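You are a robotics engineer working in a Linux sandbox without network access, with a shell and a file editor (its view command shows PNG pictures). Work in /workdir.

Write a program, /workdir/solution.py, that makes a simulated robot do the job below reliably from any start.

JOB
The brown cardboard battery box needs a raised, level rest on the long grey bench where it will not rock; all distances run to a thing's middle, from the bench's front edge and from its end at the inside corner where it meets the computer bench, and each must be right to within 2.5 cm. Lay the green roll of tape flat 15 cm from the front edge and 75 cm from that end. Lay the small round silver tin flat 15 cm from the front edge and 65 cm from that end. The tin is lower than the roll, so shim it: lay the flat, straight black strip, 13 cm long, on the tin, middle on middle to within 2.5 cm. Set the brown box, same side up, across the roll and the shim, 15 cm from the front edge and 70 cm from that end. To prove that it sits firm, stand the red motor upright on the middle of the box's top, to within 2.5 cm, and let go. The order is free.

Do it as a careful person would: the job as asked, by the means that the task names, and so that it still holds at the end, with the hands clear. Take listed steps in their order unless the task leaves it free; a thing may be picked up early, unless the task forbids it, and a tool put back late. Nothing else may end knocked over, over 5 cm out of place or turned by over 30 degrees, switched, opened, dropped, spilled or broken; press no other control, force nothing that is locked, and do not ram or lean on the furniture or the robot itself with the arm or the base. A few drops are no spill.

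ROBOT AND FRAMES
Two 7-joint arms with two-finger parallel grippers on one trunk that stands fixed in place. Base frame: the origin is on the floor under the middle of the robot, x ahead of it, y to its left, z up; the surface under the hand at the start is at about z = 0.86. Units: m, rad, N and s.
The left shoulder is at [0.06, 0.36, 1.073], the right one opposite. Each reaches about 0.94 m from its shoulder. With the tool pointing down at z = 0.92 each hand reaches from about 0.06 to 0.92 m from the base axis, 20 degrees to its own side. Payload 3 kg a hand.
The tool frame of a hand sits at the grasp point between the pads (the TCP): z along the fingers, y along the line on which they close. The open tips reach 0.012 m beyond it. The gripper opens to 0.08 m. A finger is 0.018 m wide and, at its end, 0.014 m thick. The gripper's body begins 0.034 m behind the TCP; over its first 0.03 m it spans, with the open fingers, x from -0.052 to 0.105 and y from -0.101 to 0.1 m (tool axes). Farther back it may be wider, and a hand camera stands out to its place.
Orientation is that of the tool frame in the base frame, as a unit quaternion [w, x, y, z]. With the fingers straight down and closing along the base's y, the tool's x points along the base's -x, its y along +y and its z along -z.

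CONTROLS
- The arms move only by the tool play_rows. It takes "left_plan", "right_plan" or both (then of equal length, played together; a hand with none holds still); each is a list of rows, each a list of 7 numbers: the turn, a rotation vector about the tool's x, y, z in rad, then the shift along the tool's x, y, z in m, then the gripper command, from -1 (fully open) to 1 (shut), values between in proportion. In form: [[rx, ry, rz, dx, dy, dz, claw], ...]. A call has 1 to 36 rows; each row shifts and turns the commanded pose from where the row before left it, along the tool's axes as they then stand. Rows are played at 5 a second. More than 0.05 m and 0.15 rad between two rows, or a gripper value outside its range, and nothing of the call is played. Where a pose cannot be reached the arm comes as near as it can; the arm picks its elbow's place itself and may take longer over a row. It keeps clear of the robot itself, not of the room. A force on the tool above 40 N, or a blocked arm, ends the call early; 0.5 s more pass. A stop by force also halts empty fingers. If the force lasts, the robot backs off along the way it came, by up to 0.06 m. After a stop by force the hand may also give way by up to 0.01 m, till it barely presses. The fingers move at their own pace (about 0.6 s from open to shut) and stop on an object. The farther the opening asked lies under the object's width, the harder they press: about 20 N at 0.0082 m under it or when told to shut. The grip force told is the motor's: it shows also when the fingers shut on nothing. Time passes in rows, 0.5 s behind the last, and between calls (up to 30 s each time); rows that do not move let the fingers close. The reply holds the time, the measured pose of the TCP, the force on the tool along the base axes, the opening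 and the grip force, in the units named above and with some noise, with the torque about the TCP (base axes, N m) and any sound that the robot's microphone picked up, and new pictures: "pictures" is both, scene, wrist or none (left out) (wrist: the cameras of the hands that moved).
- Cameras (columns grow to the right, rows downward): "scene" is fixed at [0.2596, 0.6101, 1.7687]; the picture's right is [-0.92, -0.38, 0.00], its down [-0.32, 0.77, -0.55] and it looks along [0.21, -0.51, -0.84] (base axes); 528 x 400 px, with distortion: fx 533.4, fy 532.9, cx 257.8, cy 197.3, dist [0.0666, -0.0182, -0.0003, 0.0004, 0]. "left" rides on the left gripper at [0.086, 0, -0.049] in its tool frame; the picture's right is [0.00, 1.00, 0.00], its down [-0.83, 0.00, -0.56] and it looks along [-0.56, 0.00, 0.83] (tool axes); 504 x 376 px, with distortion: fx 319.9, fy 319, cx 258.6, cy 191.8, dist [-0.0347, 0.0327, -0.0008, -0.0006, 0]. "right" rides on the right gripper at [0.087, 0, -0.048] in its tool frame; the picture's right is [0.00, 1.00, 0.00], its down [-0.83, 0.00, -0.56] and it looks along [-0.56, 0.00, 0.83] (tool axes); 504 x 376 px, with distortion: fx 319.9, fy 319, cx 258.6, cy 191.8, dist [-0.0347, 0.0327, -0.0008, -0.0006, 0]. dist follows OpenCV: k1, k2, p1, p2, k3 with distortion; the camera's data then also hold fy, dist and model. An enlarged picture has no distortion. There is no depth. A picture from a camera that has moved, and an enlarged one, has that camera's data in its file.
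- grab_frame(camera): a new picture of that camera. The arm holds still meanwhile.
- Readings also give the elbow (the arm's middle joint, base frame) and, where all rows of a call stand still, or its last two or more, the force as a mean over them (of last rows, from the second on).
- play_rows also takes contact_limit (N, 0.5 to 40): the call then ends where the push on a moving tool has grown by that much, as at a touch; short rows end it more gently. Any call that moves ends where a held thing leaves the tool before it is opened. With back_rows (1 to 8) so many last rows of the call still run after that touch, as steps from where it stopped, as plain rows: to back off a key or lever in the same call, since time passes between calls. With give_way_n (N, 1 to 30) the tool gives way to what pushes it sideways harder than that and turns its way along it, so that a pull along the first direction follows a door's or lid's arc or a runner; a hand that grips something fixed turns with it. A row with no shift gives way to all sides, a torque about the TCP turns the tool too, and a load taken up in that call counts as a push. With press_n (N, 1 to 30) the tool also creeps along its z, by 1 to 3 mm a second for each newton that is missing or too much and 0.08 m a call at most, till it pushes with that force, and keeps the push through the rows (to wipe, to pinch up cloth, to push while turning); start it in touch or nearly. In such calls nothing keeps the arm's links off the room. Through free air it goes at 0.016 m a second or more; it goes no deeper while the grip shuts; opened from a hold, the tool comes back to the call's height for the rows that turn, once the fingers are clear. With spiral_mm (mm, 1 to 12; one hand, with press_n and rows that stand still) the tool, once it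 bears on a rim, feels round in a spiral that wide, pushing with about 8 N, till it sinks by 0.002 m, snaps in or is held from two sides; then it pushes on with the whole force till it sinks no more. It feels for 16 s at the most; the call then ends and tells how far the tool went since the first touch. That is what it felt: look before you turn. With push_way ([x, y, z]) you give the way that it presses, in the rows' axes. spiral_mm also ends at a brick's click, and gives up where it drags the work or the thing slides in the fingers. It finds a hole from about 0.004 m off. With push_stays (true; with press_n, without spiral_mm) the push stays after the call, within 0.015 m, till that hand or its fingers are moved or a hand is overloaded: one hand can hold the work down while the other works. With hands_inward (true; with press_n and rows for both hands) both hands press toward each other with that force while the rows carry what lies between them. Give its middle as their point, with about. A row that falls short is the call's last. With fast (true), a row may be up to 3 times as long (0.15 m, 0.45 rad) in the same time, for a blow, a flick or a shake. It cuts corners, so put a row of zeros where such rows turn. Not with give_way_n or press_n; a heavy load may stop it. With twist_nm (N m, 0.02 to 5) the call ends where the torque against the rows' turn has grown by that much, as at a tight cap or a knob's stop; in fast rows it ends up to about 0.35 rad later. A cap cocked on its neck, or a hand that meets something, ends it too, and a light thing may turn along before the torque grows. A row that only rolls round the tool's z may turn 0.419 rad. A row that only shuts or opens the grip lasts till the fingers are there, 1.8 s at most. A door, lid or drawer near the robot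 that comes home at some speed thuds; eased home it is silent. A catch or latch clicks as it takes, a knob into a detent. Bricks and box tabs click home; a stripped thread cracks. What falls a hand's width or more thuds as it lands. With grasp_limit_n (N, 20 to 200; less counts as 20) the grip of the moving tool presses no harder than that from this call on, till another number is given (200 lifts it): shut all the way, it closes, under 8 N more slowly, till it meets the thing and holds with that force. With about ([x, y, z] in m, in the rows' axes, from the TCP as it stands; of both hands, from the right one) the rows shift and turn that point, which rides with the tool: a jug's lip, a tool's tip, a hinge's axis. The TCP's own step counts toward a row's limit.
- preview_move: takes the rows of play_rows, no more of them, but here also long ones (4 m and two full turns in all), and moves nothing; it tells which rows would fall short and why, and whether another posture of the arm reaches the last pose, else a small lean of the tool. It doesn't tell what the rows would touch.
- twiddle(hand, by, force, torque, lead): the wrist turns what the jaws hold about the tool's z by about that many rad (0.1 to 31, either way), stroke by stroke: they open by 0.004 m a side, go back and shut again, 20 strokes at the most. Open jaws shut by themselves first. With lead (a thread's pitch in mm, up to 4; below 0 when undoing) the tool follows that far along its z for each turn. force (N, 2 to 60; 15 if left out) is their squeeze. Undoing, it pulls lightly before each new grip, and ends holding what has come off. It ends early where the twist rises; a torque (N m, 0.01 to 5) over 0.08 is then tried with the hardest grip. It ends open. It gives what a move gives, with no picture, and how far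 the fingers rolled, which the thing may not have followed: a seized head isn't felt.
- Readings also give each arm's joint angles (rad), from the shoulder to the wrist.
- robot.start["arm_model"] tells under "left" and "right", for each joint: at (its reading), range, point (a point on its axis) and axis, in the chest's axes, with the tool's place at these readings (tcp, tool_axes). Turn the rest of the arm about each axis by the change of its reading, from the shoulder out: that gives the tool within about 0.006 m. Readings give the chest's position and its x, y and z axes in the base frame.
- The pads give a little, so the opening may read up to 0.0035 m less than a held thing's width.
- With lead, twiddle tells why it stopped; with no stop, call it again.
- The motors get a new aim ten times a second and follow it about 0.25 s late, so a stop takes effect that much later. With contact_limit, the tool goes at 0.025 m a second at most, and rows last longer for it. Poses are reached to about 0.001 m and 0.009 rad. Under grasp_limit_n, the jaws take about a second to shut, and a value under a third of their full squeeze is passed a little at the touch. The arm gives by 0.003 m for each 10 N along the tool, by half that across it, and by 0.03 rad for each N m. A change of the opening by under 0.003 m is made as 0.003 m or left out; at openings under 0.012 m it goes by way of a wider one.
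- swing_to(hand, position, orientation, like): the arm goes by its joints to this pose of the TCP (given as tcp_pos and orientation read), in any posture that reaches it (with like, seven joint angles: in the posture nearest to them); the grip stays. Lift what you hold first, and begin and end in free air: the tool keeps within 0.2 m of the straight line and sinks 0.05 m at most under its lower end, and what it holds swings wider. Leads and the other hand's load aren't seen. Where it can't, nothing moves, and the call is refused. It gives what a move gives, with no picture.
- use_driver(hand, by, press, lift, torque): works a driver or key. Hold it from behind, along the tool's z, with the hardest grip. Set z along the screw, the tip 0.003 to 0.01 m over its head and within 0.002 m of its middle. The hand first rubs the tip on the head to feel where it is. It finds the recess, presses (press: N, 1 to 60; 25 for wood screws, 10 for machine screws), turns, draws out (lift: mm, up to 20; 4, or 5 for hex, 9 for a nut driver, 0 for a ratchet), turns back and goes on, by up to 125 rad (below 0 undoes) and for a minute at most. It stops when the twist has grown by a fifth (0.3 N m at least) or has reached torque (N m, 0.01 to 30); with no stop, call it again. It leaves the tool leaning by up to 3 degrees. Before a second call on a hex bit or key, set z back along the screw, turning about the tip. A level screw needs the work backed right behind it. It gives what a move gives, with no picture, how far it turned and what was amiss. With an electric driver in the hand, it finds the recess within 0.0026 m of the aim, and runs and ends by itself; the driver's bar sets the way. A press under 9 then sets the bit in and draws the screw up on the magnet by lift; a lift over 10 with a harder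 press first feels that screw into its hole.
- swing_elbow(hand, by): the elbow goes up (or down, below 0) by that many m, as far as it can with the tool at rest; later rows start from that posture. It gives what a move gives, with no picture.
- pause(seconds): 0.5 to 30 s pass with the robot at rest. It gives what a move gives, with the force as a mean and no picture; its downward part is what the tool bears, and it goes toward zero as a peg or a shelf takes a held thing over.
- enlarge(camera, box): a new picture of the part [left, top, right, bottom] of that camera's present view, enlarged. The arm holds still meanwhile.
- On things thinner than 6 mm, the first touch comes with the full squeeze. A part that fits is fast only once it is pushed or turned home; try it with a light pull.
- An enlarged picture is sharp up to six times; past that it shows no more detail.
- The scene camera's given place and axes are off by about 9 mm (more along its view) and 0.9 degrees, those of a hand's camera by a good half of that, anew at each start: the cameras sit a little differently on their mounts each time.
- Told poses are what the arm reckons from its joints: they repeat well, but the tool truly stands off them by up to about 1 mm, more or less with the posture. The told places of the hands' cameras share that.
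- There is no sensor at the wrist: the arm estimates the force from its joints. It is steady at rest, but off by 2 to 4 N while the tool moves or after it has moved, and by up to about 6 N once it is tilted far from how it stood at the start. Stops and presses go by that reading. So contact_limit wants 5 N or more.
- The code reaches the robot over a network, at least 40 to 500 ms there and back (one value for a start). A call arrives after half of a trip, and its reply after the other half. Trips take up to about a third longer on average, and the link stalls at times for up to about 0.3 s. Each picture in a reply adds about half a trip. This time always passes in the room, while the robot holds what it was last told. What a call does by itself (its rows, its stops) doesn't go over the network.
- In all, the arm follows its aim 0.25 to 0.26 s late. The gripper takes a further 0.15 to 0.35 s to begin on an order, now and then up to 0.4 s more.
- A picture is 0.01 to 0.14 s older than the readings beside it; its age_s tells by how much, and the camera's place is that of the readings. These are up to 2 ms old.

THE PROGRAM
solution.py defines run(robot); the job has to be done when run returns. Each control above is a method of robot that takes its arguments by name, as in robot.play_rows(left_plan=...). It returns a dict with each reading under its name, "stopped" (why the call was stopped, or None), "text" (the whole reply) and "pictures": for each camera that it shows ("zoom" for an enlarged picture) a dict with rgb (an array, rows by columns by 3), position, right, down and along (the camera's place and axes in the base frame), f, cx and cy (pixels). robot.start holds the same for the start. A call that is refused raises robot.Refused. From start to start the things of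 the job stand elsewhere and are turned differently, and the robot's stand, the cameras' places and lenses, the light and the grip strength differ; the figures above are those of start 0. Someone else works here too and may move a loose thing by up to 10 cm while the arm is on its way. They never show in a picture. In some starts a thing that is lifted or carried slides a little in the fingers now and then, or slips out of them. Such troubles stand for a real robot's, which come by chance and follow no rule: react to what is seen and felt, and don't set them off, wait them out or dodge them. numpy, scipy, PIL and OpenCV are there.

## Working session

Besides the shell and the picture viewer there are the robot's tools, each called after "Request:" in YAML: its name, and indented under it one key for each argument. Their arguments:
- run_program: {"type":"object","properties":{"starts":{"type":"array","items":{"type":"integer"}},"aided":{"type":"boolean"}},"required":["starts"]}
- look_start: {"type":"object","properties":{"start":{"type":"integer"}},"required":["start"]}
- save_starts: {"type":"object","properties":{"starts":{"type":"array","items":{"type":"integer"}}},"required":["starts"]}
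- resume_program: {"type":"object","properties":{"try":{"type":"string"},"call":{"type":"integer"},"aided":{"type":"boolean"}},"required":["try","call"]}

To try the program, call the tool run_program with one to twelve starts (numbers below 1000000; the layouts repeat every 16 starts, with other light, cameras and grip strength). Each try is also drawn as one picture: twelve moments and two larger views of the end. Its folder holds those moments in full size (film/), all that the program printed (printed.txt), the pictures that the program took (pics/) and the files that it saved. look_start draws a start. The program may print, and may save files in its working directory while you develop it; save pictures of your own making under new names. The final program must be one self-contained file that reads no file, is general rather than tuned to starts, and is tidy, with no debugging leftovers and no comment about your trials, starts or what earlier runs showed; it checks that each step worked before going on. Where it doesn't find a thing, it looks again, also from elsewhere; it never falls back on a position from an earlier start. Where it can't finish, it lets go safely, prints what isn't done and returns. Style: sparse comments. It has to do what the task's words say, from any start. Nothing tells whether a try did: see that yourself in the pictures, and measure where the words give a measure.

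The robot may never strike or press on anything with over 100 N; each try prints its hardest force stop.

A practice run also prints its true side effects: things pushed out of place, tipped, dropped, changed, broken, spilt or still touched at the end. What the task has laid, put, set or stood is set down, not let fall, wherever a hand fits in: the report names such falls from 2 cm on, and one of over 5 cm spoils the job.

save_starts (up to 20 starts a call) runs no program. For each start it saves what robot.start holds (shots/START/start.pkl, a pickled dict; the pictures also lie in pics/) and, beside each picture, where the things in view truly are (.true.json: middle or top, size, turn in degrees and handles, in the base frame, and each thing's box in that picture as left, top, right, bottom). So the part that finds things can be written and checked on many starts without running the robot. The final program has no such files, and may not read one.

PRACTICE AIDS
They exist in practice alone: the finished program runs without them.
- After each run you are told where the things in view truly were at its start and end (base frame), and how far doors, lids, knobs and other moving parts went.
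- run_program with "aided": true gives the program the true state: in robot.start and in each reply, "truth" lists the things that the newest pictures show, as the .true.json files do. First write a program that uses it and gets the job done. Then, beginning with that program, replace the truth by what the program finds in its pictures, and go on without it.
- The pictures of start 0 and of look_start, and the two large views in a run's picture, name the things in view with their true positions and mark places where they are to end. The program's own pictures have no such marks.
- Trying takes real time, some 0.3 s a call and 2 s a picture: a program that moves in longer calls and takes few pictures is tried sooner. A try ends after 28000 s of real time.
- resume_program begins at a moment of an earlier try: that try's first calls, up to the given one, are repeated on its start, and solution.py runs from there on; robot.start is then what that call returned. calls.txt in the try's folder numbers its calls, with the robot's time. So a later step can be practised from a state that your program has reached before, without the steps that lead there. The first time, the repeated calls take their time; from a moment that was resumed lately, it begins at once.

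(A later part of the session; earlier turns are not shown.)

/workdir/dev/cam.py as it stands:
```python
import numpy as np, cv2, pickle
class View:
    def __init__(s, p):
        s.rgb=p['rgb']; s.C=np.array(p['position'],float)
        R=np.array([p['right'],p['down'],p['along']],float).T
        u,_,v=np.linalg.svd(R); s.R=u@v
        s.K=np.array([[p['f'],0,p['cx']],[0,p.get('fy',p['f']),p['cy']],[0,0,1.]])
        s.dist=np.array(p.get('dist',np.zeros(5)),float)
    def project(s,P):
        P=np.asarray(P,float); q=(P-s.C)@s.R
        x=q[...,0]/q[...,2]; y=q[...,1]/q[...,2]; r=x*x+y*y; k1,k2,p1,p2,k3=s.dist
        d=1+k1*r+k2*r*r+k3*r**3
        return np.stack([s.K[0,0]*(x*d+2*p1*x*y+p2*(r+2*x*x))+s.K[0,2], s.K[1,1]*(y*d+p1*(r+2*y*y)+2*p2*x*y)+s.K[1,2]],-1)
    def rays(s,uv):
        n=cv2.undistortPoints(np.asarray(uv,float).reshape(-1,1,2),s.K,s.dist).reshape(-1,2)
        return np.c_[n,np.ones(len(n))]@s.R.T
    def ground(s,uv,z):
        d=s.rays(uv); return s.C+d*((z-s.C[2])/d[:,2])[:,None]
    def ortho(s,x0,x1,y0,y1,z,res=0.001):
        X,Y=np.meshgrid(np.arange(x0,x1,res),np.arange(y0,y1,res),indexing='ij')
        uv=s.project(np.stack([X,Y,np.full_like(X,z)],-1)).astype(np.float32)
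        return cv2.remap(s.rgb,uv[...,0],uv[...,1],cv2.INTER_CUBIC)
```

View /workdir/v.png

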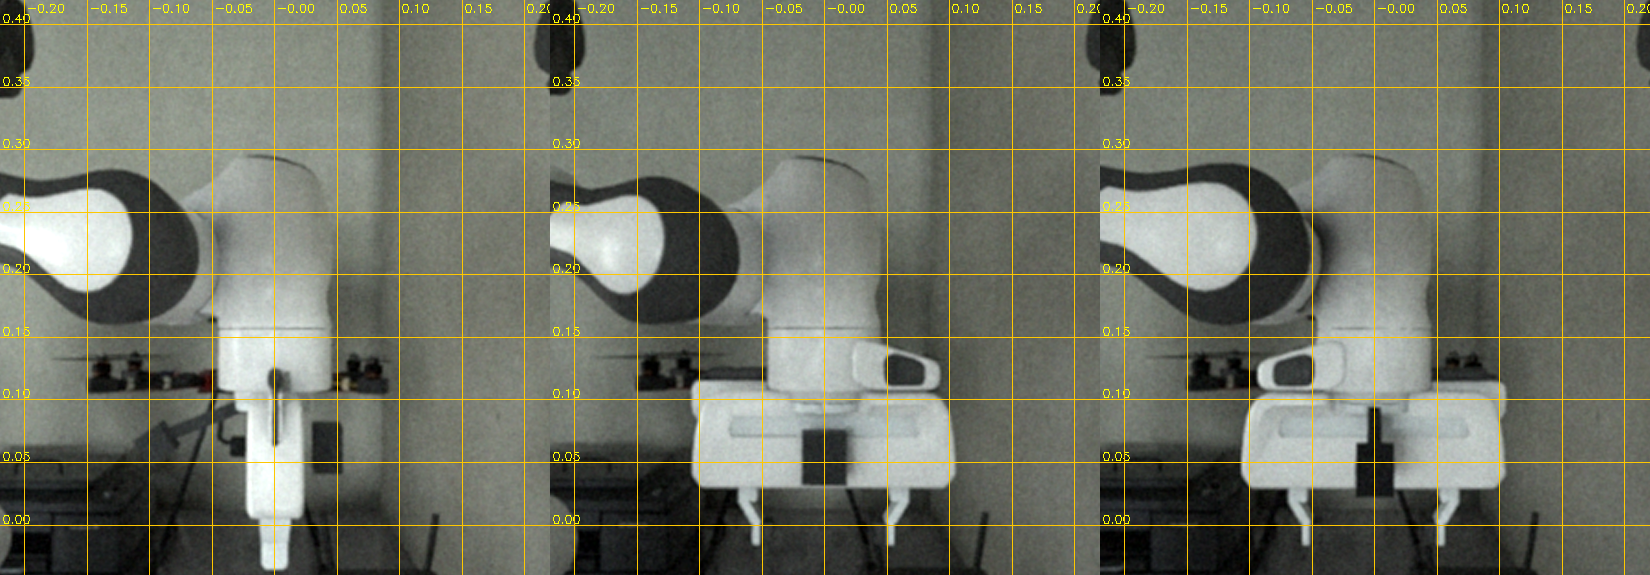

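```bash
cd /workdir; cat > dev/aided.py <<'E'
import pickle
import numpy as np
import cv2
from scipy.spatial.transform import Rotation as Rot

DOWN = np.diag([-1.0, 1.0, -1.0])
CAM = np.array([0.086, 0, -0.049])
d = np.radians

def tool(yaw=0.0, pitch=0.0):
    return Rot.from_euler('z', d(yaw)).as_matrix() @ Rot.from_euler('y', d(pitch)).as_matrix() @ DOWN

class Lost(Exception): pass

class Rig:
    def __init__(s, robot):
        s.r = robot; s.last = robot.start; s.grip = {'left': -1.0, 'right': -1.0}; s.log = []; s.T = {}; s.ang = {'left': (0, 0), 'right': (0, 0)}; s.held = None; s.w = 0
        s.note(robot.start, 'start')
    def note(s, r, name):
        for t in r.get('truth', []):
            if 'centre' in t:
                o = s.T.get(t['name'])
                if o and np.linalg.norm(np.subtract(o['centre'], t['centre'])) > 0.004 and t['name'] != s.held: print('MOVED', t['name'], o['centre'], t['centre'], o.get('yaw'), t.get('yaw'), t.get('tilt'), 'seen at', name)
                s.T[t['name']] = t
        if r.get('pictures'):
            s.log.append(dict(name=name, pictures=r['pictures'], truth=r.get('truth'), state={k: v for k, v in s.last.items() if k not in ('pictures', 'truth', 'text')}))
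    def pose(s, h):
        q = s.last[h + '_orientation']
        return np.array(s.last[h + '_tcp_pos']), Rot.from_quat([q[1], q[2], q[3], q[0]]).as_matrix()
    def move(s, h, p, yaw, pitch=0, step=0.04, **kw):
        p = np.array(p, float)
        p0, R0 = s.pose(h); y0, t0 = s.ang[h]
        n = int(max(1, np.ceil(np.linalg.norm(p - p0) / step), np.ceil(np.hypot(yaw - y0, pitch - t0) / 7)))
        rows = []; R = R0
        for i in range(1, n + 1):
            R1 = tool(y0 + (yaw - y0) * i / n, t0 + (pitch - t0) * i / n)
            rows.append([float(v) for v in [*Rot.from_matrix(R.T @ R1).as_rotvec(), *(R.T @ (p - p0) / n), s.grip[h]]]); R = R1
        for i in range(0, len(rows), 36):
            s.last = s.r.play_rows(**{h + '_plan': rows[i:i + 36]}, **kw)
            if s.last['stopped']: break
        p2, R2 = s.pose(h)
        y = np.degrees(np.arctan2(-R2[0, 1], R2[1, 1])); y = wrap(y, yaw, 360)
        s.ang[h] = (y, np.degrees(np.arcsin(-(np.cos(d(y)) * R2[0, 2] + np.sin(d(y)) * R2[1, 2]))))
        if np.linalg.norm(p2 - p) > 0.006 or (s.last['stopped'] and not kw):
            print(h[0], p.round(3), 'err', ((p2 - p) * 1000).round(1), s.last['stopped'], 'F', s.last[h + '_force'], 'w', s.last[h + '_grip_width'])
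        if s.w and s.last[h + '_grip_width'] < s.w - 0.006 or s.w and s.last['stopped'] and not kw: raise Lost()
        return s.last
    def jaws(s, h, w):
        s.grip[h] = float(np.clip(1 - w / 0.04, -1, 1))
        s.last = s.r.play_rows(**{h + '_plan': [[0] * 6 + [s.grip[h]]] * 3})
    def snap(s, c, name):
        r = s.r.grab_frame(camera=c); s.note(r, name); return r
    def look(s, h, cam, yaw, pitch, name):
        s.move(h, np.array(cam) - tool(yaw, pitch) @ CAM, yaw, pitch)
        s.snap(h, name)

def wrap(a, mid, period=180):
    return (a - mid + period / 2) % period - period / 2 + mid

def job(g):
    T = g.T
    g.look('left', [0.42, 0.46, 1.38], -60, 20, 'L1')
    g.look('left', [0.36, 0.14, 1.36], 50, 20, 'L2')
    g.look('left', [0.46, 0.36, 1.38], 0, 34, 'L3')
    g.look('right', [0.38, -0.45, 1.38], -80, 10, 'R1')
    g.look('right', [0.28, -0.60, 1.38], -25, 30, 'R2')
    g.look('right', [0.36, -0.30, 1.36], 60, 15, 'R3')
    g.look('right', [0.42, -0.10, 1.36], 0, 34, 'R4')
    c = T['black mapping drone']['centre']; ox, oy = c[0] - 0.455, c[1] - 0.38
    gx, gy = 0.35 + ox, -0.13 + oy
    def pp(h, name, yawf, zg, to, yaw2, zto, w, wopen, zc):
        for k in range(4):
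            t = T[name]; c = np.array(t['centre']); yaw = yawf(t); u = np.array([np.cos(d(yaw)), np.sin(d(yaw)), 0])
            foot, ztop = t['foot_top_z']
            g.move(h, [*g.pose(h)[0][:2], max(g.pose(h)[0][2], ztop + 0.15)], *g.ang[h])
            g.look(h, np.array([c[0], c[1], ztop + 0.27]) - 0.06 * u, yaw, 20, name + ' near')
            if np.linalg.norm(c - T[name]['centre']) > 0.004: continue
            off = 0
            if name == 'brushless motor': c[:2] -= 0.0075 * np.array([np.cos(d(t['yaw'])), np.sin(d(t['yaw']))])
            if name == 'frame arm': off = -0.023; c += off * u
            if w < 0.08: g.jaws(h, w)
            g.move(h, [c[0], c[1], ztop + 0.16], yaw)
            g.move(h, [c[0], c[1], ztop + 0.035], yaw, contact_limit=7)
            g.snap(h, name + ' hover')
            if np.linalg.norm(np.array(t['centre']) - T[name]['centre']) > 0.004: continue
            g.move(h, [c[0], c[1], foot + zg], yaw, step=0.004, contact_limit=6)
            g.jaws(h, 0)
            w0 = g.last[h + '_grip_width']
            if w0 < 0.008:
                print('MISSED', name); g.jaws(h, 0.08); continue
            g.held = name; g.w = w0
            u2 = np.array([np.cos(d(yaw2)), np.sin(d(yaw2)), 0]); P = np.array([*to, 0]) + off * u2
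            try:
                z = max(zc, foot + 0.02) + zg
                g.move(h, [c[0], c[1], z], yaw, step=0.015)
                g.snap(h, name + ' lifted')
                rel0 = g.pose(h)[1].T @ (T[name]['centre'] - g.pose(h)[0])
                if name == 'battery box' and c[1] > gy + 0.15:
                    g.move(h, [c[0], gy + 0.12, z], yaw, step=0.025)
                g.move(h, [P[0], P[1], z], yaw2, step=0.025)
                g.move(h, [P[0], P[1], zto + zg + 0.012], yaw2, step=0.02)
                g.snap(h, name + ' over')
                rel1 = g.pose(h)[1].T @ (T[name]['centre'] - g.pose(h)[0])
                if np.linalg.norm(rel1 - rel0) > 0.002 or T[name]['tilt'] > 1: print('SLID', name, rel0.round(3), rel1.round(3), 'tilt', T[name]['tilt'], 'w', w0, g.last[h + '_grip_width'], g.last[h + '_gripper_force'])
                g.move(h, [P[0], P[1], zto + zg - 0.004], yaw2, step=0.002, contact_limit=6)
            except Lost:
                g.w = 0; print('LOST', name, g.pose(h)[0], g.last['time_s']); g.snap(h, name + ' lost'); g.jaws(h, 0.08)
                p = g.pose(h)[0]; g.move(h, p + [0, 0, 0.12], *g.ang[h]); g.snap(h, name + ' lost2'); print('   now', T[name]['centre'], T[name]['yaw'], T[name]['tilt']); g.held = None
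                if T[name]['tilt'] > 20: return
                continue
            g.w = 0
            g.jaws(h, wopen)
            g.move(h, [P[0], P[1], zto + zg + 0.06], yaw2, step=0.015)
            g.grip[h] = -1
            g.look(h, np.array([*to, zto + 0.30]) - 0.06 * u2, yaw2, 20, name + ' placed'); g.held = None
            if np.linalg.norm(np.subtract(T[name]['centre'][:2], to)) > 0.009 or T[name]['tilt'] > 1: print('OFF', name, T[name]['centre'], to, T[name]['tilt'])
            return
    pp('right', 'insulating tape', lambda t: 0, 0.016, [gx, gy + 0.05], 0, 0.86, 0.08, 0.08, 0.885)
    pp('right', 'solder paste tin', lambda t: 0, 0.015, [gx, gy - 0.05], 0, 0.86, 0.08, 0.07, 0.885)
    pp('right', 'frame arm', lambda t: wrap(t['yaw'], 60), 0.0125, [gx, gy - 0.05], 0, 0.874, 0.045, 0.035, 0.895)
    g.look('right', [0.35, -0.45, 1.36], 20, 30, 'R5')
    pp('left', 'battery box', lambda t: wrap(t['yaw'], -20), 0.04, [gx, gy], -90, 0.879, 0.08, 0.08, 1.02)
    g.look('left', [0.40, 0.36, 1.38], 0, 34, 'L4')
    pp('right', 'brushless motor', lambda t: wrap(t['yaw'], 0), 0.022, [gx, gy], 0, 0.939, 0.08, 0.07, 0.955)
    g.look('right', [gx + 0.05, gy - 0.25, 1.22], 100, 0, 'R6')

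def run(robot):
    g = Rig(robot)
    try:
        job(g)
    finally:
        pickle.dump(g.log, open('log.pkl', 'wb'))
E
cp dev/aided.py solution.py
```

```text
(no output)
```

Request:
run_program:
  starts: [0,1,4,5,7,12,13,14]
  aided: true

```text
start 0: the program ran to its end; ended at 173 s after 118 calls; force stops 0; side effects: none; picture: runs/006_start0/film.png
truly, at the start (base frame, m): insulating tape middle [0.5, 0.03, 0.869], turned 180.0 degrees; solder paste tin middle [0.52, -0.12, 0.867], turned 180.0 degrees; frame arm middle [0.29, 0.05, 0.862], turned -90.0 degrees; battery box middle [0.465, 0.38, 1.01], turned -176.0 degrees; brushless motor middle [0.492, -0.25, 0.879], turned 180.0 degrees; black mapping drone second propeller middle [0.62, 0.18, 1.001], turned to 0.0 degrees (shut 0.0, open 360.0); black mapping drone first propeller middle [0.29, 0.18, 1.001], turned to -0.0 degrees (shut 0.0, open 360.0); black mapping drone middle [0.455, 0.38, 0.927], turned 180.0 degrees; grey inspection drone first propeller middle [0.575, 0.585, 1.12], turned to 0.0 degrees (shut 0.0, open 360.0); telemetry radio middle [0.56, -0.513, 1.02], turned 180.0 degrees; grey inspection drone fourth propeller middle [0.335, 0.585, 1.12], turned to 0.0 degrees (shut 0.0, open 360.0); gimbal box middle [0.51, -0.5, 0.915], turned -178.0 degrees; black mapping drone third propeller middle [0.62, 0.58, 1.001], turned to 0.0 degrees (shut 0.0, open 360.0)
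truly, at the end (base frame, m): insulating tape middle [0.349, -0.08, 0.87], turned 180.0 degrees; drone bench top [0.44, 0.65, 0.86], turned 180.0 degrees; solder paste tin middle [0.35, -0.18, 0.867], turned -177.0 degrees; frame arm middle [0.35, -0.179, 0.876], turned 180.0 degrees; battery box middle [0.351, -0.129, 0.909], turned 90.0 degrees; brushless motor middle [0.342, -0.13, 0.958], turned 180.0 degrees; grey inspection drone fourth propeller middle [0.335, 0.585, 1.12], turned to 0.0 degrees (shut 0.0, open 360.0); grey inspection drone first propeller middle [0.575, 0.585, 1.12], turned to 0.0 degrees (shut 0.0, open 360.0); telemetry radio middle [0.56, -0.513, 1.02], turned 180.0 degrees; gimbal box middle [0.51, -0.5, 0.915], turned -178.0 degrees; black mapping drone middle [0.455, 0.38, 0.927], turned 180.0 degrees; black mapping drone first propeller middle [0.29, 0.18, 1.001], turned to 0.0 degrees (shut 0.0, open 360.0); black mapping drone second propeller middle [0.62, 0.18, 1.001], turned to 0.0 degrees (shut 0.0, open 360.0); black mapping drone fourth propeller middle [0.29, 0.58, 1.001], turned to 0.0 degrees (shut 0.0, open 360.0); black mapping drone third propeller middle [0.62, 0.58, 1.001], turned to 0.0 degrees (shut 0.0, open 360.0)
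truly, parts that move: black mapping drone second propeller turns from 0 (shut) to 360 (open) degrees: 0 at the start, 0 to 0 on the way, 0 at the end; black mapping drone first propeller turns from 0 (shut) to 360 (open) degrees: -0 at the start, -0 to -0 on the way, 0 at the end; grey inspection drone first propeller turns from 0 (shut) to 360 (open) degrees: 0 at the start, 0 to 0 on the way, 0 at the end; grey inspection drone fourth propeller turns from 0 (shut) to 360 (open) degrees: 0 at the start, 0 to 0 on the way, 0 at the end; black mapping drone third propeller turns from 0 (shut) to 360 (open) degrees: 0 at the start, 0 to 0 on the way, 0 at the end; black mapping drone fourth propeller turns from 0 (shut) to 360 (open) degrees: -0 at the start, -0 to -0 on the way, 0 at the end
MOVED solder paste tin [0.52, -0.12, 0.867] [0.576, -0.143, 0.867] 180.0 -177.0 0 seen at solder paste tin hover
r [ 0.58  -0.143  1.069] err [-15.9   0.8  -0.6] stopped in row 3 (right hand): the arm was blocked; the commanded pose is now the measured one F [2.3, -0.1, -0.7] w 0.0794

start 1: the program ran to its end; ended at 213 s after 112 calls; force stops 0; side effects: none; picture: runs/006_start1/film.png
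truly, at the start (base frame, m): insulating tape middle [0.6, -0.02, 0.869], turned 180.0 degrees; solder paste tin middle [0.62, -0.17, 0.867], turned 180.0 degrees; frame arm middle [0.39, 0.0, 0.862], turned -90.0 degrees; battery box middle [0.565, 0.33, 1.01], turned -176.0 degrees; brushless motor middle [0.592, -0.3, 0.879], turned 180.0 degrees; black mapping drone second propeller middle [0.72, 0.13, 1.001], turned to 0.0 degrees (shut 0.0, open 360.0); black mapping drone first propeller middle [0.39, 0.13, 1.001], turned to -0.0 degrees (shut 0.0, open 360.0); black mapping drone middle [0.555, 0.33, 0.927], turned 180.0 degrees; grey inspection drone first propeller middle [0.675, 0.535, 1.12], turned to 0.0 degrees (shut 0.0, open 360.0); black mapping drone third propeller middle [0.72, 0.53, 1.001], turned to 0.0 degrees (shut 0.0, open 360.0); black mapping drone fourth propeller middle [0.39, 0.53, 1.001], turned to -0.0 degrees (shut 0.0, open 360.0)
truly, at the end (base frame, m): drone bench top [0.54, 0.6, 0.86], turned 180.0 degrees; solder paste tin middle [0.45, -0.23, 0.867], turned 180.0 degrees; frame arm middle [0.45, -0.231, 0.876], turned -179.0 degrees; battery box middle [0.45, -0.18, 0.909], turned 90.0 degrees; brushless motor middle [0.443, -0.18, 0.958], turned 180.0 degrees; grey inspection drone fourth propeller middle [0.435, 0.535, 1.12], turned to 0.0 degrees (shut 0.0, open 360.0); grey inspection drone first propeller middle [0.675, 0.535, 1.12], turned to 0.0 degrees (shut 0.0, open 360.0); black mapping drone fourth propeller middle [0.39, 0.53, 1.001], turned to -0.0 degrees (shut 0.0, open 360.0); black mapping drone first propeller middle [0.39, 0.13, 1.001], turned to -0.0 degrees (shut 0.0, open 360.0); black mapping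 drone middle [0.555, 0.33, 0.927], turned 180.0 degrees; black mapping drone third propeller middle [0.72, 0.53, 1.001], turned to -0.0 degrees (shut 0.0, open 360.0)
truly, parts that move: black mapping drone second propeller turns from 0 (shut) to 360 (open) degrees: 0 at the start, 0 to 0 on the way, -0 at the end; black mapping drone first propeller turns from 0 (shut) to 360 (open) degrees: -0 at the start, -0 to -0 on the way, -0 at the end; grey inspection drone first propeller turns from 0 (shut) to 360 (open) degrees: 0 at the start, 0 to 0 on the way, 0 at the end; black mapping drone third propeller turns from 0 (shut) to 360 (open) degrees: 0 at the start, 0 to 0 on the way, -0 at the end; black mapping drone fourth propeller turns from 0 (shut) to 360 (open) degrees: -0 at the start, -0 to -0 on the way, -0 at the end; grey inspection drone fourth propeller turns from 0 (shut) to 360 (open) degrees: 0 at the start, 0 to 0 on the way, 0 at the end

start 4: the program ran to its end; ended at 191 s after 112 calls; force stops 0; side effects: none; picture: runs/006_start4/film.png
truly, at the start (base frame, m): insulating tape middle [0.5, 0.08, 0.869], turned 180.0 degrees; solder paste tin middle [0.52, -0.07, 0.867], turned 180.0 degrees; frame arm middle [0.29, 0.1, 0.862], turned -90.0 degrees; battery box middle [0.465, 0.43, 1.01], turned -176.0 degrees; brushless motor middle [0.492, -0.2, 0.879], turned 180.0 degrees; black mapping drone second propeller middle [0.62, 0.23, 1.001], turned to 0.0 degrees (shut 0.0, open 360.0); black mapping drone first propeller middle [0.29, 0.23, 1.001], turned to -0.0 degrees (shut 0.0, open 360.0); black mapping drone middle [0.455, 0.43, 0.927], turned 180.0 degrees; telemetry radio middle [0.56, -0.463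, 1.02], turned 180.0 degrees
truly, at the end (base frame, m): insulating tape middle [0.35, -0.029, 0.87], turned 180.0 degrees; drone bench top [0.44, 0.7, 0.86], turned 180.0 degrees; solder paste tin middle [0.35, -0.13, 0.867], turned 179.0 degrees; frame arm middle [0.35, -0.131, 0.876], turned 180.0 degrees; battery box middle [0.35, -0.08, 0.909], turned 90.0 degrees; brushless motor middle [0.345, -0.08, 0.958], turned 180.0 degrees; telemetry radio middle [0.56, -0.463, 1.02], turned 180.0 degrees; grey inspection drone fourth propeller middle [0.335, 0.635, 1.12], turned to 0.0 degrees (shut 0.0, open 360.0); gimbal box middle [0.51, -0.45, 0.915], turned -178.0 degrees; grey inspection drone first propeller middle [0.575, 0.635, 1.12], turned to 0.0 degrees (shut 0.0, open 360.0); black mapping drone first propeller middle [0.29, 0.23, 1.001], turned to 0.0 degrees (shut 0.0, open 360.0); black mapping drone second propeller middle [0.62, 0.23, 1.001], turned to 0.0 degrees (shut 0.0, open 360.0); black mapping drone middle [0.455, 0.43, 0.927], turned 180.0 degrees; black mapping drone fourth propeller middle [0.29, 0.63, 1.001], turned to 0.0 degrees (shut 0.0, open 360.0); black mapping drone third propeller middle [0.62, 0.63, 1.001], turned to 0.0 degrees (shut 0.0, open 360.0)
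truly, parts that move: black mapping drone second propeller turns from 0 (shut) to 360 (open) degrees: 0 at the start, 0 to 0 on the way, 0 at the end; black mapping drone first propeller turns from 0 (shut) to 360 (open) degrees: -0 at the start, -0 to -0 on the way, 0 at the end; black mapping drone third propeller turns from 0 (shut) to 360 (open) degrees: 0 at the start, 0 to 0 on the way, 0 at the end; grey inspection drone first propeller turns from 0 (shut) to 360 (open) degrees: 0 at the start, 0 to 0 on the way, 0 at the end; grey inspection drone fourth propeller turns from 0 (shut) to 360 (open) degrees: 0 at the start, 0 to 0 on the way, 0 at the end; copier copy button slides from 0 (shut) to 4 (open) mm: -0 at the start, -0 to -0 on the way, -0 at the end; copier power button slides from 0 (shut) to 4 (open) mm: -0 at the start, -0 to -0 on the way, -0 at the end; black mapping drone fourth propeller turns from 0 (shut) to 360 (open) degrees: -0 at the start, -0 to -0 on the way, 0 at the end

start 5: the program ran to its end; ended at 226 s after 132 calls; force stops 1, the hardest at 40 N; side effects: none; picture: runs/006_start5/film.png
truly, at the start (base frame, m): insulating tape middle [0.6, -0.07, 0.869], turned -180.0 degrees; solder paste tin middle [0.62, -0.22, 0.867], turned -180.0 degrees; frame arm middle [0.39, -0.05, 0.862], turned -90.0 degrees; battery box middle [0.565, 0.28, 1.01], turned -176.0 degrees; brushless motor middle [0.592, -0.35, 0.879], turned -180.0 degrees; black mapping drone first propeller middle [0.39, 0.08, 1.001], turned to -0.0 degrees (shut 0.0, open 360.0); black mapping drone second propeller middle [0.72, 0.08, 1.001], turned to 0.0 degrees (shut 0.0, open 360.0); black mapping drone middle [0.555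, 0.28, 0.927], turned -180.0 degrees; telemetry radio middle [0.66, -0.612, 1.02], turned -180.0 degrees; gimbal box middle [0.61, -0.6, 0.915], turned -178.0 degrees; grey inspection drone fourth propeller middle [0.435, 0.485, 1.12], turned to 0.0 degrees (shut 0.0, open 360.0); grey inspection drone first propeller middle [0.675, 0.485, 1.12], turned to 0.0 degrees (shut 0.0, open 360.0); black mapping drone fourth propeller middle [0.39, 0.48, 1.001], turned to -0.0 degrees (shut 0.0, open 360.0)
truly, at the end (base frame, m): insulating tape middle [0.45, -0.18, 0.87], turned 180.0 degrees; drone bench top [0.54, 0.55, 0.86], turned -180.0 degrees; solder paste tin middle [0.451, -0.28, 0.867], turned -179.0 degrees; frame arm middle [0.451, -0.281, 0.876], turned 180.0 degrees; battery box middle [0.451, -0.229, 0.909], turned 90.0 degrees; brushless motor middle [0.442, -0.231, 0.958], turned -176.0 degrees; grey inspection drone fourth propeller middle [0.435, 0.485, 1.12], turned to 0.0 degrees (shut 0.0, open 360.0); grey inspection drone first propeller middle [0.675, 0.485, 1.12], turned to 0.0 degrees (shut 0.0, open 360.0); black mapping drone fourth propeller middle [0.39, 0.48, 1.001], turned to 0.0 degrees (shut 0.0, open 360.0); telemetry radio middle [0.66, -0.612, 1.02], turned -180.0 degrees; gimbal box middle [0.61, -0.6, 0.915], turned -178.0 degrees; speed controller middle [0.39, -0.54, 0.865], turned -150.0 degrees; black mapping drone middle [0.555, 0.28, 0.927], turned 180.0 degrees; black mapping drone first propeller middle [0.39, 0.08, 1.001], turned to 0.0 degrees (shut 0.0, open 360.0); grey inspection drone middle [0.555, 0.685, 0.986], turned -90.0 degrees
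truly, parts that move: black mapping drone first propeller turns from 0 (shut) to 360 (open) degrees: -0 at the start, -0 to -0 on the way, 0 at the end; black mapping drone second propeller turns from 0 (shut) to 360 (open) degrees: 0 at the start, 0 to 0 on the way, 0 at the end; grey inspection drone fourth propeller turns from 0 (shut) to 360 (open) degrees: 0 at the start, 0 to 0 on the way, 0 at the end; grey inspection drone first propeller turns from 0 (shut) to 360 (open) degrees: 0 at the start, 0 to 0 on the way, 0 at the end; black mapping drone fourth propeller turns from 0 (shut) to 360 (open) degrees: -0 at the start, -0 to -0 on the way, 0 at the end; black mapping drone third propeller turns from 0 (shut) to 360 (open) degrees: 0 at the start, 0 to 0 on the way, 0 at the end
MOVED solder paste tin [0.62, -0.22, 0.867] [0.566, -0.223, 0.867] -180.0 -179.0 0 seen at solder paste tin hover
l [ 0.565 -0.11   1.06 ] err [-0.8  0.1  0.4] stopped in row 16 (left hand): the held thing left the tool; the commanded pose is now the measured one F [0.0, 2.3, 0.7] w 0.0
LOST battery box [ 0.5642 -0.1099  1.0604] 148.4
   now [0.563, -0.089, 0.89] -176.0 0
l [ 0.45  -0.234  1.104] err [  0.6   1.3 -32.3] None F [-0.7, 2.6, -0.4] w 0.08
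SLID brushless motor [ 0.008 -0.     0.002] [ 0.008 -0.001  0.004] tilt 0 w 0.0465 0.0464 38.1
r [ 0.45  -0.23   0.957] err [ 0.  -0.4  6.2] stopped in row 8 (right hand): the force on the tool changed by as much as was asked; the commanded pose now lies on the row's line, as far along as the tool got F [-0.4, 0.3, 2.6] w 0.0464

start 7: the program ran to its end; ended at 175 s after 118 calls; force stops 0; side effects: none; picture: runs/006_start7/film.png
truly, at the start (base frame, m): insulating tape middle [0.5, -0.07, 0.869], turned -180.0 degrees; solder paste tin middle [0.52, -0.22, 0.867], turned -180.0 degrees; frame arm middle [0.29, -0.05, 0.862], turned -90.0 degrees; battery box middle [0.465, 0.28, 1.01], turned -176.0 degrees; brushless motor middle [0.492, -0.35, 0.879], turned -180.0 degrees; black mapping drone second propeller middle [0.62, 0.08, 1.001], turned to 0.0 degrees (shut 0.0, open 360.0); grey inspection drone first propeller middle [0.575, 0.485, 1.12], turned to 0.0 degrees (shut 0.0, open 360.0); black mapping drone middle [0.455, 0.28, 0.927], turned -180.0 degrees; black mapping drone first propeller middle [0.29, 0.08, 1.001], turned to -0.0 degrees (shut 0.0, open 360.0); telemetry radio middle [0.56, -0.612, 1.02], turned -180.0 degrees; black mapping drone third propeller middle [0.62, 0.48, 1.001], turned to 0.0 degrees (shut 0.0, open 360.0)
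truly, at the end (base frame, m): insulating tape middle [0.35, -0.18, 0.87], turned -178.0 degrees; drone bench top [0.44, 0.55, 0.86], turned -180.0 degrees; solder paste tin middle [0.351, -0.28, 0.867], turned 180.0 degrees; frame arm middle [0.35, -0.28, 0.876], turned -179.0 degrees; battery box middle [0.351, -0.23, 0.909], turned 90.0 degrees; brushless motor middle [0.343, -0.23, 0.958], turned 180.0 degrees; grey inspection drone fourth propeller middle [0.335, 0.485, 1.12], turned to 0.0 degrees (shut 0.0, open 360.0); grey inspection drone first propeller middle [0.575, 0.485, 1.12], turned to 0.0 degrees (shut 0.0, open 360.0); telemetry radio middle [0.56, -0.612, 1.02], turned -180.0 degrees; black mapping drone fourth propeller middle [0.29, 0.48, 1.001], turned to 0.0 degrees (shut 0.0, open 360.0); gimbal box middle [0.51, -0.6, 0.915], turned -178.0 degrees; speed controller middle [0.29, -0.54, 0.865], turned -150.0 degrees; black mapping drone third propeller middle [0.62, 0.48, 1.001], turned to 0.0 degrees (shut 0.0, open 360.0); black mapping drone middle [0.455, 0.28, 0.927], turned 180.0 degrees; grey inspection drone middle [0.455, 0.685, 0.986], turned -90.0 degrees; black mapping drone first propeller middle [0.29, 0.08, 1.001], turned to 0.0 degrees (shut 0.0, open 360.0)
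truly, parts that move: black mapping drone second propeller turns from 0 (shut) to 360 (open) degrees: 0 at the start, 0 to 0 on the way, 0 at the end; grey inspection drone first propeller turns from 0 (shut) to 360 (open) degrees: 0 at the start, 0 to 0 on the way, 0 at the end; black mapping drone first propeller turns from 0 (shut) to 360 (open) degrees: -0 at the start, -0 to -0 on the way, 0 at the end; black mapping drone third propeller turns from 0 (shut) to 360 (open) degrees: 0 at the start, 0 to 0 on the way, 0 at the end; grey inspection drone fourth propeller turns from 0 (shut) to 360 (open) degrees: 0 at the start, 0 to 0 on the way, 0 at the end; black mapping drone fourth propeller turns from 0 (shut) to 360 (open) degrees: -0 at the start, -0 to -0 on the way, 0 at the end
MOVED insulating tape [0.5, -0.07, 0.869] [0.483, -0.146, 0.869] -180.0 -179.0 0 seen at insulating tape hover
l [ 0.35  -0.234  1.104] err [  0.1   1.3 -30.1] None F [-1.8, -1.1, 0.7] w 0.0799

start 12: the program ran to its end; ended at 176 s after 112 calls; force stops 0; side effects: none; picture: runs/006_start12/film.png
truly, at the start (base frame, m): insulating tape middle [0.65, -0.02, 0.869], turned 180.0 degrees; drone bench top [0.59, 0.6, 0.86], turned 180.0 degrees; solder paste tin middle [0.67, -0.17, 0.867], turned 180.0 degrees; frame arm middle [0.44, 0.0, 0.862], turned -90.0 degrees; battery box middle [0.615, 0.33, 1.01], turned -176.0 degrees; brushless motor middle [0.642, -0.3, 0.879], turned 180.0 degrees; black mapping drone first propeller middle [0.44, 0.13, 1.001], turned to -0.0 degrees (shut 0.0, open 360.0); black mapping drone middle [0.605, 0.33, 0.927], turned 180.0 degrees; grey inspection drone fourth propeller middle [0.485, 0.535, 1.12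], turned to 0.0 degrees (shut 0.0, open 360.0); black mapping drone second propeller middle [0.77, 0.13, 1.001], turned to 0.0 degrees (shut 0.0, open 360.0); black mapping drone fourth propeller middle [0.44, 0.53, 1.001], turned to -0.0 degrees (shut 0.0, open 360.0); grey inspection drone first propeller middle [0.725, 0.535, 1.12], turned to 0.0 degrees (shut 0.0, open 360.0)
truly, at the end (base frame, m): drone bench top [0.59, 0.6, 0.86], turned 180.0 degrees; solder paste tin middle [0.501, -0.23, 0.867], turned 179.0 degrees; frame arm middle [0.5, -0.231, 0.876], turned 180.0 degrees; battery box middle [0.502, -0.18, 0.909], turned 90.0 degrees; brushless motor middle [0.494, -0.18, 0.958], turned -180.0 degrees; grey inspection drone fourth propeller middle [0.485, 0.535, 1.12], turned to 0.0 degrees (shut 0.0, open 360.0); black mapping drone fourth propeller middle [0.44, 0.53, 1.001], turned to -0.0 degrees (shut 0.0, open 360.0); black mapping drone first propeller middle [0.44, 0.13, 1.001], turned to -0.0 degrees (shut 0.0, open 360.0); grey inspection drone first propeller middle [0.725, 0.535, 1.12], turned to 0.0 degrees (shut 0.0, open 360.0); black mapping drone middle [0.605, 0.33, 0.927], turned 180.0 degrees
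truly, parts that move: black mapping drone first propeller turns from 0 (shut) to 360 (open) degrees: -0 at the start, -0 to -0 on the way, -0 at the end; grey inspection drone fourth propeller turns from 0 (shut) to 360 (open) degrees: 0 at the start, 0 to 0 on the way, 0 at the end; black mapping drone second propeller turns from 0 (shut) to 360 (open) degrees: 0 at the start, 0 to 0 on the way, -0 at the end; black mapping drone fourth propeller turns from 0 (shut) to 360 (open) degrees: -0 at the start, -0 to -0 on the way, -0 at the end; grey inspection drone first propeller turns from 0 (shut) to 360 (open) degrees: 0 at the start, 0 to 0 on the way, 0 at the end; black mapping drone third propeller turns from 0 (shut) to 360 (open) degrees: 0 at the start, 0 to 0 on the way, -0 at the end; copier copy button slides from 0 (shut) to 4 (open) mm: -0 at the start, -0 to -0 on the way, -0 at the end

start 13: the program ran to its end; ended at 186 s after 112 calls; force stops 0; side effects: none; picture: runs/006_start13/film.png
truly, at the start (base frame, m): insulating tape middle [0.6, 0.08, 0.869], turned 180.0 degrees; drone bench top [0.54, 0.7, 0.86], turned 180.0 degrees; solder paste tin middle [0.62, -0.07, 0.867], turned 180.0 degrees; frame arm middle [0.39, 0.1, 0.862], turned -90.0 degrees; battery box middle [0.565, 0.43, 1.01], turned -176.0 degrees; brushless motor middle [0.592, -0.2, 0.879], turned 180.0 degrees; black mapping drone first propeller middle [0.39, 0.23, 1.001], turned to -0.0 degrees (shut 0.0, open 360.0); grey inspection drone fourth propeller middle [0.435, 0.635, 1.12], turned to 0.0 degrees (shut 0.0, open 360.0); telemetry radio middle [0.66, -0.463, 1.02], turned 180.0 degrees; black mapping drone second propeller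 middle [0.72, 0.23, 1.001], turned to 0.0 degrees (shut 0.0, open 360.0); grey inspection drone first propeller middle [0.675, 0.635, 1.12], turned to 0.0 degrees (shut 0.0, open 360.0); black mapping drone middle [0.555, 0.43, 0.927], turned 180.0 degrees; gimbal box middle [0.61, -0.45, 0.915], turned -178.0 degrees; black mapping drone fourth propeller middle [0.39, 0.63, 1.001], turned to -0.0 degrees (shut 0.0, open 360.0); black mapping drone third propeller middle [0.72, 0.63, 1.001], turned to 0.0 degrees (shut 0.0, open 360.0)
truly, at the end (base frame, m): insulating tape middle [0.45, -0.03, 0.87], turned -180.0 degrees; drone bench top [0.54, 0.7, 0.86], turned 180.0 degrees; solder paste tin middle [0.451, -0.13, 0.867], turned -180.0 degrees; frame arm middle [0.451, -0.131, 0.876], turned 179.0 degrees; battery box middle [0.451, -0.081, 0.909], turned 90.0 degrees; brushless motor middle [0.442, -0.08, 0.958], turned 180.0 degrees; black mapping drone first propeller middle [0.39, 0.23, 1.001], turned to -0.0 degrees (shut 0.0, open 360.0); grey inspection drone fourth propeller middle [0.435, 0.635, 1.12], turned to 0.0 degrees (shut 0.0, open 360.0); black mapping drone middle [0.555, 0.43, 0.927], turned 180.0 degrees; grey inspection drone first propeller middle [0.675, 0.635, 1.12], turned to 0.0 degrees (shut 0.0, open 360.0); black mapping drone fourth propeller middle [0.39, 0.63, 1.001], turned to -0.0 degrees (shut 0.0, open 360.0); black mapping drone second propeller middle [0.72, 0.23, 1.001], turned to -0.0 degrees (shut 0.0, open 360.0)
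truly, parts that move: black mapping drone first propeller turns from 0 (shut) to 360 (open) degrees: -0 at the start, -0 to -0 on the way, -0 at the end; grey inspection drone fourth propeller turns from 0 (shut) to 360 (open) degrees: 0 at the start, 0 to 0 on the way, 0 at the end; black mapping drone second propeller turns from 0 (shut) to 360 (open) degrees: 0 at the start, 0 to 0 on the way, -0 at the end; grey inspection drone first propeller turns from 0 (shut) to 360 (open) degrees: 0 at the start, 0 to 0 on the way, 0 at the end; black mapping drone fourth propeller turns from 0 (shut) to 360 (open) degrees: -0 at the start, -0 to -0 on the way, -0 at the end; black mapping drone third propeller turns from 0 (shut) to 360 (open) degrees: 0 at the start, 0 to 0 on the way, -0 at the end; copier copy button slides from 0 (shut) to 4 (open) mm: -0 at the start, -0 to -0 on the way, -0 at the end; copier power button slides from 0 (shut) to 4 (open) mm: -0 at the start, -0 to -0 on the way, -0 at the end

start 14: the program ran to its end; ended at 228 s after 128 calls; force stops 0; side effects: none; picture: runs/006_start14/film.png
truly, at the start (base frame, m): insulating tape middle [0.65, 0.03, 0.869], turned 180.0 degrees; solder paste tin middle [0.67, -0.12, 0.867], turned 180.0 degrees; frame arm middle [0.44, 0.05, 0.862], turned -90.0 degrees; battery box middle [0.615, 0.38, 1.01], turned -176.0 degrees; brushless motor middle [0.642, -0.25, 0.879], turned 180.0 degrees; black mapping drone second propeller middle [0.77, 0.18, 1.001], turned to 0.0 degrees (shut 0.0, open 360.0); black mapping drone middle [0.605, 0.38, 0.927], turned 180.0 degrees; grey inspection drone first propeller middle [0.725, 0.585, 1.12], turned to 0.0 degrees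 (shut 0.0, open 360.0); telemetry radio middle [0.71, -0.513, 1.02], turned 180.0 degrees
truly, at the end (base frame, m): insulating tape middle [0.5, -0.081, 0.87], turned -175.0 degrees; solder paste tin middle [0.5, -0.18, 0.867], turned 180.0 degrees; frame arm middle [0.502, -0.18, 0.876], turned -179.0 degrees; battery box middle [0.5, -0.13, 0.909], turned 90.0 degrees; brushless motor middle [0.493, -0.131, 0.958], turned -180.0 degrees; grey inspection drone fourth propeller middle [0.485, 0.585, 1.12], turned to 0.0 degrees (shut 0.0, open 360.0); black mapping drone first propeller middle [0.44, 0.18, 1.001], turned to 0.0 degrees (shut 0.0, open 360.0); black mapping drone fourth propeller middle [0.44, 0.58, 1.001], turned to 0.0 degrees (shut 0.0, open 360.0); grey inspection drone first propeller middle [0.725, 0.585, 1.12], turned to 0.0 degrees (shut 0.0, open 360.0); black mapping drone middle [0.605, 0.38, 0.927], turned 180.0 degrees
truly, parts that move: black mapping drone second propeller turns from 0 (shut) to 360 (open) degrees: 0 at the start, 0 to 0 on the way, 0 at the end; grey inspection drone first propeller turns from 0 (shut) to 360 (open) degrees: 0 at the start, 0 to 0 on the way, 0 at the end; grey inspection drone fourth propeller turns from 0 (shut) to 360 (open) degrees: 0 at the start, 0 to 0 on the way, 0 at the end; black mapping drone fourth propeller turns from 0 (shut) to 360 (open) degrees: -0 at the start, -0 to -0 on the way, 0 at the end; black mapping drone first propeller turns from 0 (shut) to 360 (open) degrees: -0 at the start, -0 to -0 on the way, 0 at the end; copier copy button slides from 0 (shut) to 4 (open) mm: -0 at the start, -0 to -0 on the way, -0 at the end; copier power button slides from 0 (shut) to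 4 (open) mm: -0 at the start, -0 to -0 on the way, -0 at the end; black mapping drone third propeller turns from 0 (shut) to 360 (open) degrees: 0 at the start, 0 to 0 on the way, 0 at the end
r [0.65  0.03  1.039] err [ 5.1  0.1 28.4] None F [3.1, -0.1, 1.6] w 0.0801
r [0.65  0.03  0.914] err [  5.7   1.1 151.2] None F [2.2, -0.3, 1.8] w 0.0801
r [0.65  0.03  0.876] err [  7.7   1.7 182.5] None F [1.5, -0.8, 1.9] w 0.0801
MISSED insulating tape
MOVED insulating tape [0.65, 0.03, 0.869] [0.698, 0.067, 0.869] 180.0 -180.0 0 seen at insulating tape hover
r [0.702 0.067 1.074] err [-22.5 -16.  -19.6] None F [1.5, 1.3, 1.5] w 0.0801
```

```bash
cd /workdir; cat > t.py <<'E'
import sys; sys.path.insert(0,'dev')
from cam import *; from sheet import sheet
for s,h,keys in [(14,'right',['R','tape']),(5,'left',['box'])]:
    L=pickle.load(open(f'runs/006_start{s}/log.pkl','rb'))
    for e in L:
        if any(k in e['name'] for k in keys): st=e['state']; print(s,e['name'],st['time_s'],st[h+'_tcp_pos'],st[h+'_joint angles'],st[h+'_elbow'],st[h+'_gripper_force'],st[h+'_force'])
for s in [0,1,4,5,7,12,13,14]:
    L=pickle.load(open(f'runs/006_start{s}/log.pkl','rb'))
    print(s,[(e['name'][:5],e['state'][h+'_grip_width'],e['state'][h+'_gripper_force'],e['state'][h+'_force'][2]) for e in L if 'lifted' in e['name'] for h in e['pictures']])
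E
python3 t.py; grep -v "play_rows$\|grab_frame$" runs/006_start5/calls.txt | head; ls runs/006_start5/film
```

```text
14 R1 13.8 [0.3935, -0.5245, 1.3173] [-0.276, -0.457, -0.185, 1.874, 0.063, 1.815, 0.974] [-0.008, -0.3569, 1.3922] 0.0 [1.4, 0.7, 0.2]
14 R2 16.9 [0.3258, -0.6214, 1.2946] [-0.161, -0.218, -0.449, 1.67, -0.204, 2.183, -0.222] [0.0582, -0.3958, 1.3977] 0.0 [2.4, 0.7, 2.6]
14 R3 20.9 [0.3972, -0.239, 1.2886] [0.356, -0.442, 0.063, 1.932, -0.136, 1.866, -0.66] [0.0011, -0.376, 1.394] 0.1 [0.9, 0.2, 1.3]
14 R4 24.1 [0.4643, -0.1006, 1.2717] [0.293, 0.152, 0.162, 1.344, 0.279, 2.173, 0.562] [0.1789, -0.3101, 1.3729] 0.0 [0.8, 0.5, 3.1]
14 insulating tape near 28.3 [0.6532, 0.029, 1.0734] [0.475, 1.014, 0.173, 0.456, 0.045, 1.969, 0.6] [0.3299, -0.2049, 1.1711] 0.1 [2.4, 0.8, 1.1]
14 insulating tape hover 31.0 [0.6557, 0.0311, 1.0652] [0.52, 1.208, 0.169, 0.112, -0.002, 2.061, 0.602] [0.3351, -0.1869, 1.1091] 0.1 [2.2, -0.3, 1.8]
14 insulating tape near 41.0 [0.652, 0.03, 1.0726] [0.469, 1.026, 0.197, 0.438, 0.033, 1.977, 0.607] [0.331, -0.205, 1.1671] 0.1 [1.7, -0.2, 1.4]
14 insulating tape hover 49.1 [0.6514, 0.0305, 0.9139] [0.469, 0.661, 0.143, 1.522, -0.108, 0.963, 0.644] [0.2851, -0.2321, 1.272] 0.0 [0.7, 0.2, 1.5]
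14 insulating tape near 52.7 [0.6796, 0.051, 1.0539] [0.517, 1.079, 0.161, 0.394, -0.035, 1.838, 0.599] [0.329, -0.1921, 1.1508] 0.1 [1.5, 1.3, 1.5]
14 insulating tape hover 60.5 [0.6985, 0.067, 0.9149] [0.515, 0.887, 0.119, 1.126, -0.106, 1.131, 0.635] [0.3131, -0.2049, 1.2091] 0.1 [1.9, 0.4, 0.4]
14 insulating tape lifted 67.0 [0.6979, 0.0668, 0.9008] [0.517, 0.906, 0.115, 1.127, -0.105, 1.115, 0.642] [0.3152, -0.2039, 1.2039] 23.8 [1.8, 0.3, -0.7]
14 insulating tape over 73.0 [0.4998, -0.081, 0.8878] [0.417, 0.216, 0.145, 2.323, -0.047, 0.609, 0.593] [0.1901, -0.2891, 1.3639] 23.0 [0.7, 1.6, 0.4]
14 insulating tape placed 81.2 [0.5036, -0.0799, 1.0838] [0.365, 0.103, 0.143, 1.869, 0.154, 1.471, 0.468] [0.162, -0.3092, 1.3792] 0.1 [0.8, 1.8, -0.1]
14 R5 148.8 [0.3974, -0.432, 1.2754] [0.147, -0.333, -0.164, 1.864, -0.262, 2.091, -0.419] [0.036, -0.3771, 1.398] 0.1 [2.1, 1.0, 2.9]
14 R6 227.4 [0.5354, -0.2956, 1.171] [0.344, -0.258, -0.188, 2.089, -0.047, 1.312, -1.571] [0.0631, -0.3751, 1.3989] 0.0 [1.9, 1.8, -0.9]
5 battery box near 127.9 [0.5692, 0.2805, 1.2343] [0.082, 0.112, 0.047, 1.464, 0.061, 1.908, 0.209] [0.177, 0.346, 1.3781] 0.1 [0.5, 0.5, -1.0]
5 battery box hover 136.3 [0.5643, 0.2793, 1.0749] [0.093, -0.112, 0.063, 2.189, 0.009, 1.063, 0.222] [0.106, 0.3501, 1.396] 0.1 [-1.6, -0.3, 0.9]
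5 battery box lifted 143.8 [0.5659, 0.28, 1.0596] [0.093, -0.093, 0.065, 2.208, 0.005, 1.026, 0.222] [0.1119, 0.3501, 1.3948] 38.0 [1.4, 2.1, -10.1]
5 battery box lost 148.4 [0.5642, -0.1099, 1.0604] [0.496, 0.471, 0.321, 1.464, -0.148, 1.23, 0.904] [0.235, 0.236, 1.3189] 27.2 [0.0, 2.3, 0.7]
5 battery box lost2 152.2 [0.5636, -0.1095, 1.18] [0.527, 0.475, 0.323, 1.152, -0.141, 1.536, 0.892] [0.2321, 0.2299, 1.3183] 0.1 [-1.0, 0.3, 0.2]
5 battery box near 155.1 [0.5672, -0.0889, 1.1152] [0.447, 0.661, 0.347, 1.004, 0.037, 1.751, 0.82] [0.2781, 0.224, 1.2739] 0.2 [0.1, 0.4, -0.2]
5 battery box hover 164.0 [0.5633, -0.0885, 0.9559] [0.489, 0.511, 0.279, 1.674, -0.166, 0.979, 0.904] [0.2469, 0.2351, 1.3102] 0.0 [-0.9, 0.4, 1.3]
5 battery box lifted 172.6 [0.5627, -0.0886, 1.0605] [0.489, 0.412, 0.291, 1.55, -0.126, 1.201, 0.869] [0.224, 0.2462, 1.3309] 37.9 [0.9, 0.7, -10.0]
5 battery box over 178.6 [0.449, -0.2306, 0.9309] [0.565, 0.707, 0.543, 1.508, -0.398, 1.037, -0.365] [0.2561, 0.185, 1.268] 37.8 [0.2, -0.1, -6.2]
5 battery box placed 186.7 [0.4506, -0.2328, 1.0712] [0.787, 0.812, 0.48, 0.881, -0.447, 1.745, -0.424] [0.2311, 0.135, 1.2372] 0.2 [-0.7, 2.6, -0.4]
0 [('insul', 0.0616, 19.9, -1.8), ('solde', 0.0515, 20.5, -1.9), ('frame', 0.027, 19.7, -1.0), ('batte', 0.075, 19.5, -7.7), ('brush', 0.0467, 20.1, -1.4)]
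1 [('insul', 0.0611, 43.1, -2.3), ('solde', 0.0512, 42.8, -3.5), ('frame', 0.0269, 43.3, -2.2), ('batte', 0.0749, 43.1, -9.3), ('brush', 0.047, 43.0, -2.9)]
4 [('insul', 0.0615, 22.9, -0.2), ('solde', 0.0513, 23.0, -2.4), ('frame', 0.0272, 23.1, -1.7), ('batte', 0.0751, 23.5, -8.9), ('brush', 0.0466, 22.8, -2.0)]
5 [('insul', 0.0612, 38.3, -0.8), ('solde', 0.0512, 38.2, -1.8), ('frame', 0.0269, 37.4, -0.4), ('batte', 0.075, 38.0, -10.1), ('batte', 0.0751, 37.9, -10.0), ('brush', 0.0465, 37.9, -1.1)]
7 [('insul', 0.0614, 25.8, -2.3), ('solde', 0.0514, 25.8, -1.3), ('frame', 0.0269, 25.9, -1.3), ('batte', 0.0749, 26.0, -9.6), ('brush', 0.0466, 26.3, -2.4)]
12 [('insul', 0.0614, 36.4, 0.3), ('solde', 0.0512, 36.9, -1.8), ('frame', 0.0267, 36.7, -0.9), ('batte', 0.0752, 36.5, -10.5), ('brush', 0.0465, 36.9, -0.7)]
13 [('insul', 0.0612, 39.3, -0.7), ('solde', 0.0512, 39.5, -1.1), ('frame', 0.0267, 39.0, 0.4), ('batte', 0.075, 39.3, -9.3), ('brush', 0.047, 38.9, -1.4)]
14 [('insul', 0.0614, 23.8, -0.7), ('solde', 0.0515, 24.2, -1.5), ('frame', 0.0273, 24.2, 0.2), ('batte', 0.0749, 24.1, -9.6), ('brush', 0.0468, 23.9, -2.1)]
00_0s.png
01_20s.png
02_34s.png
03_50s.png
04_73s.png
05_84s.png
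06_104s.png
07_117s.png
08_144s.png
09_173s.png
10_195s.png
11_226s.png
```

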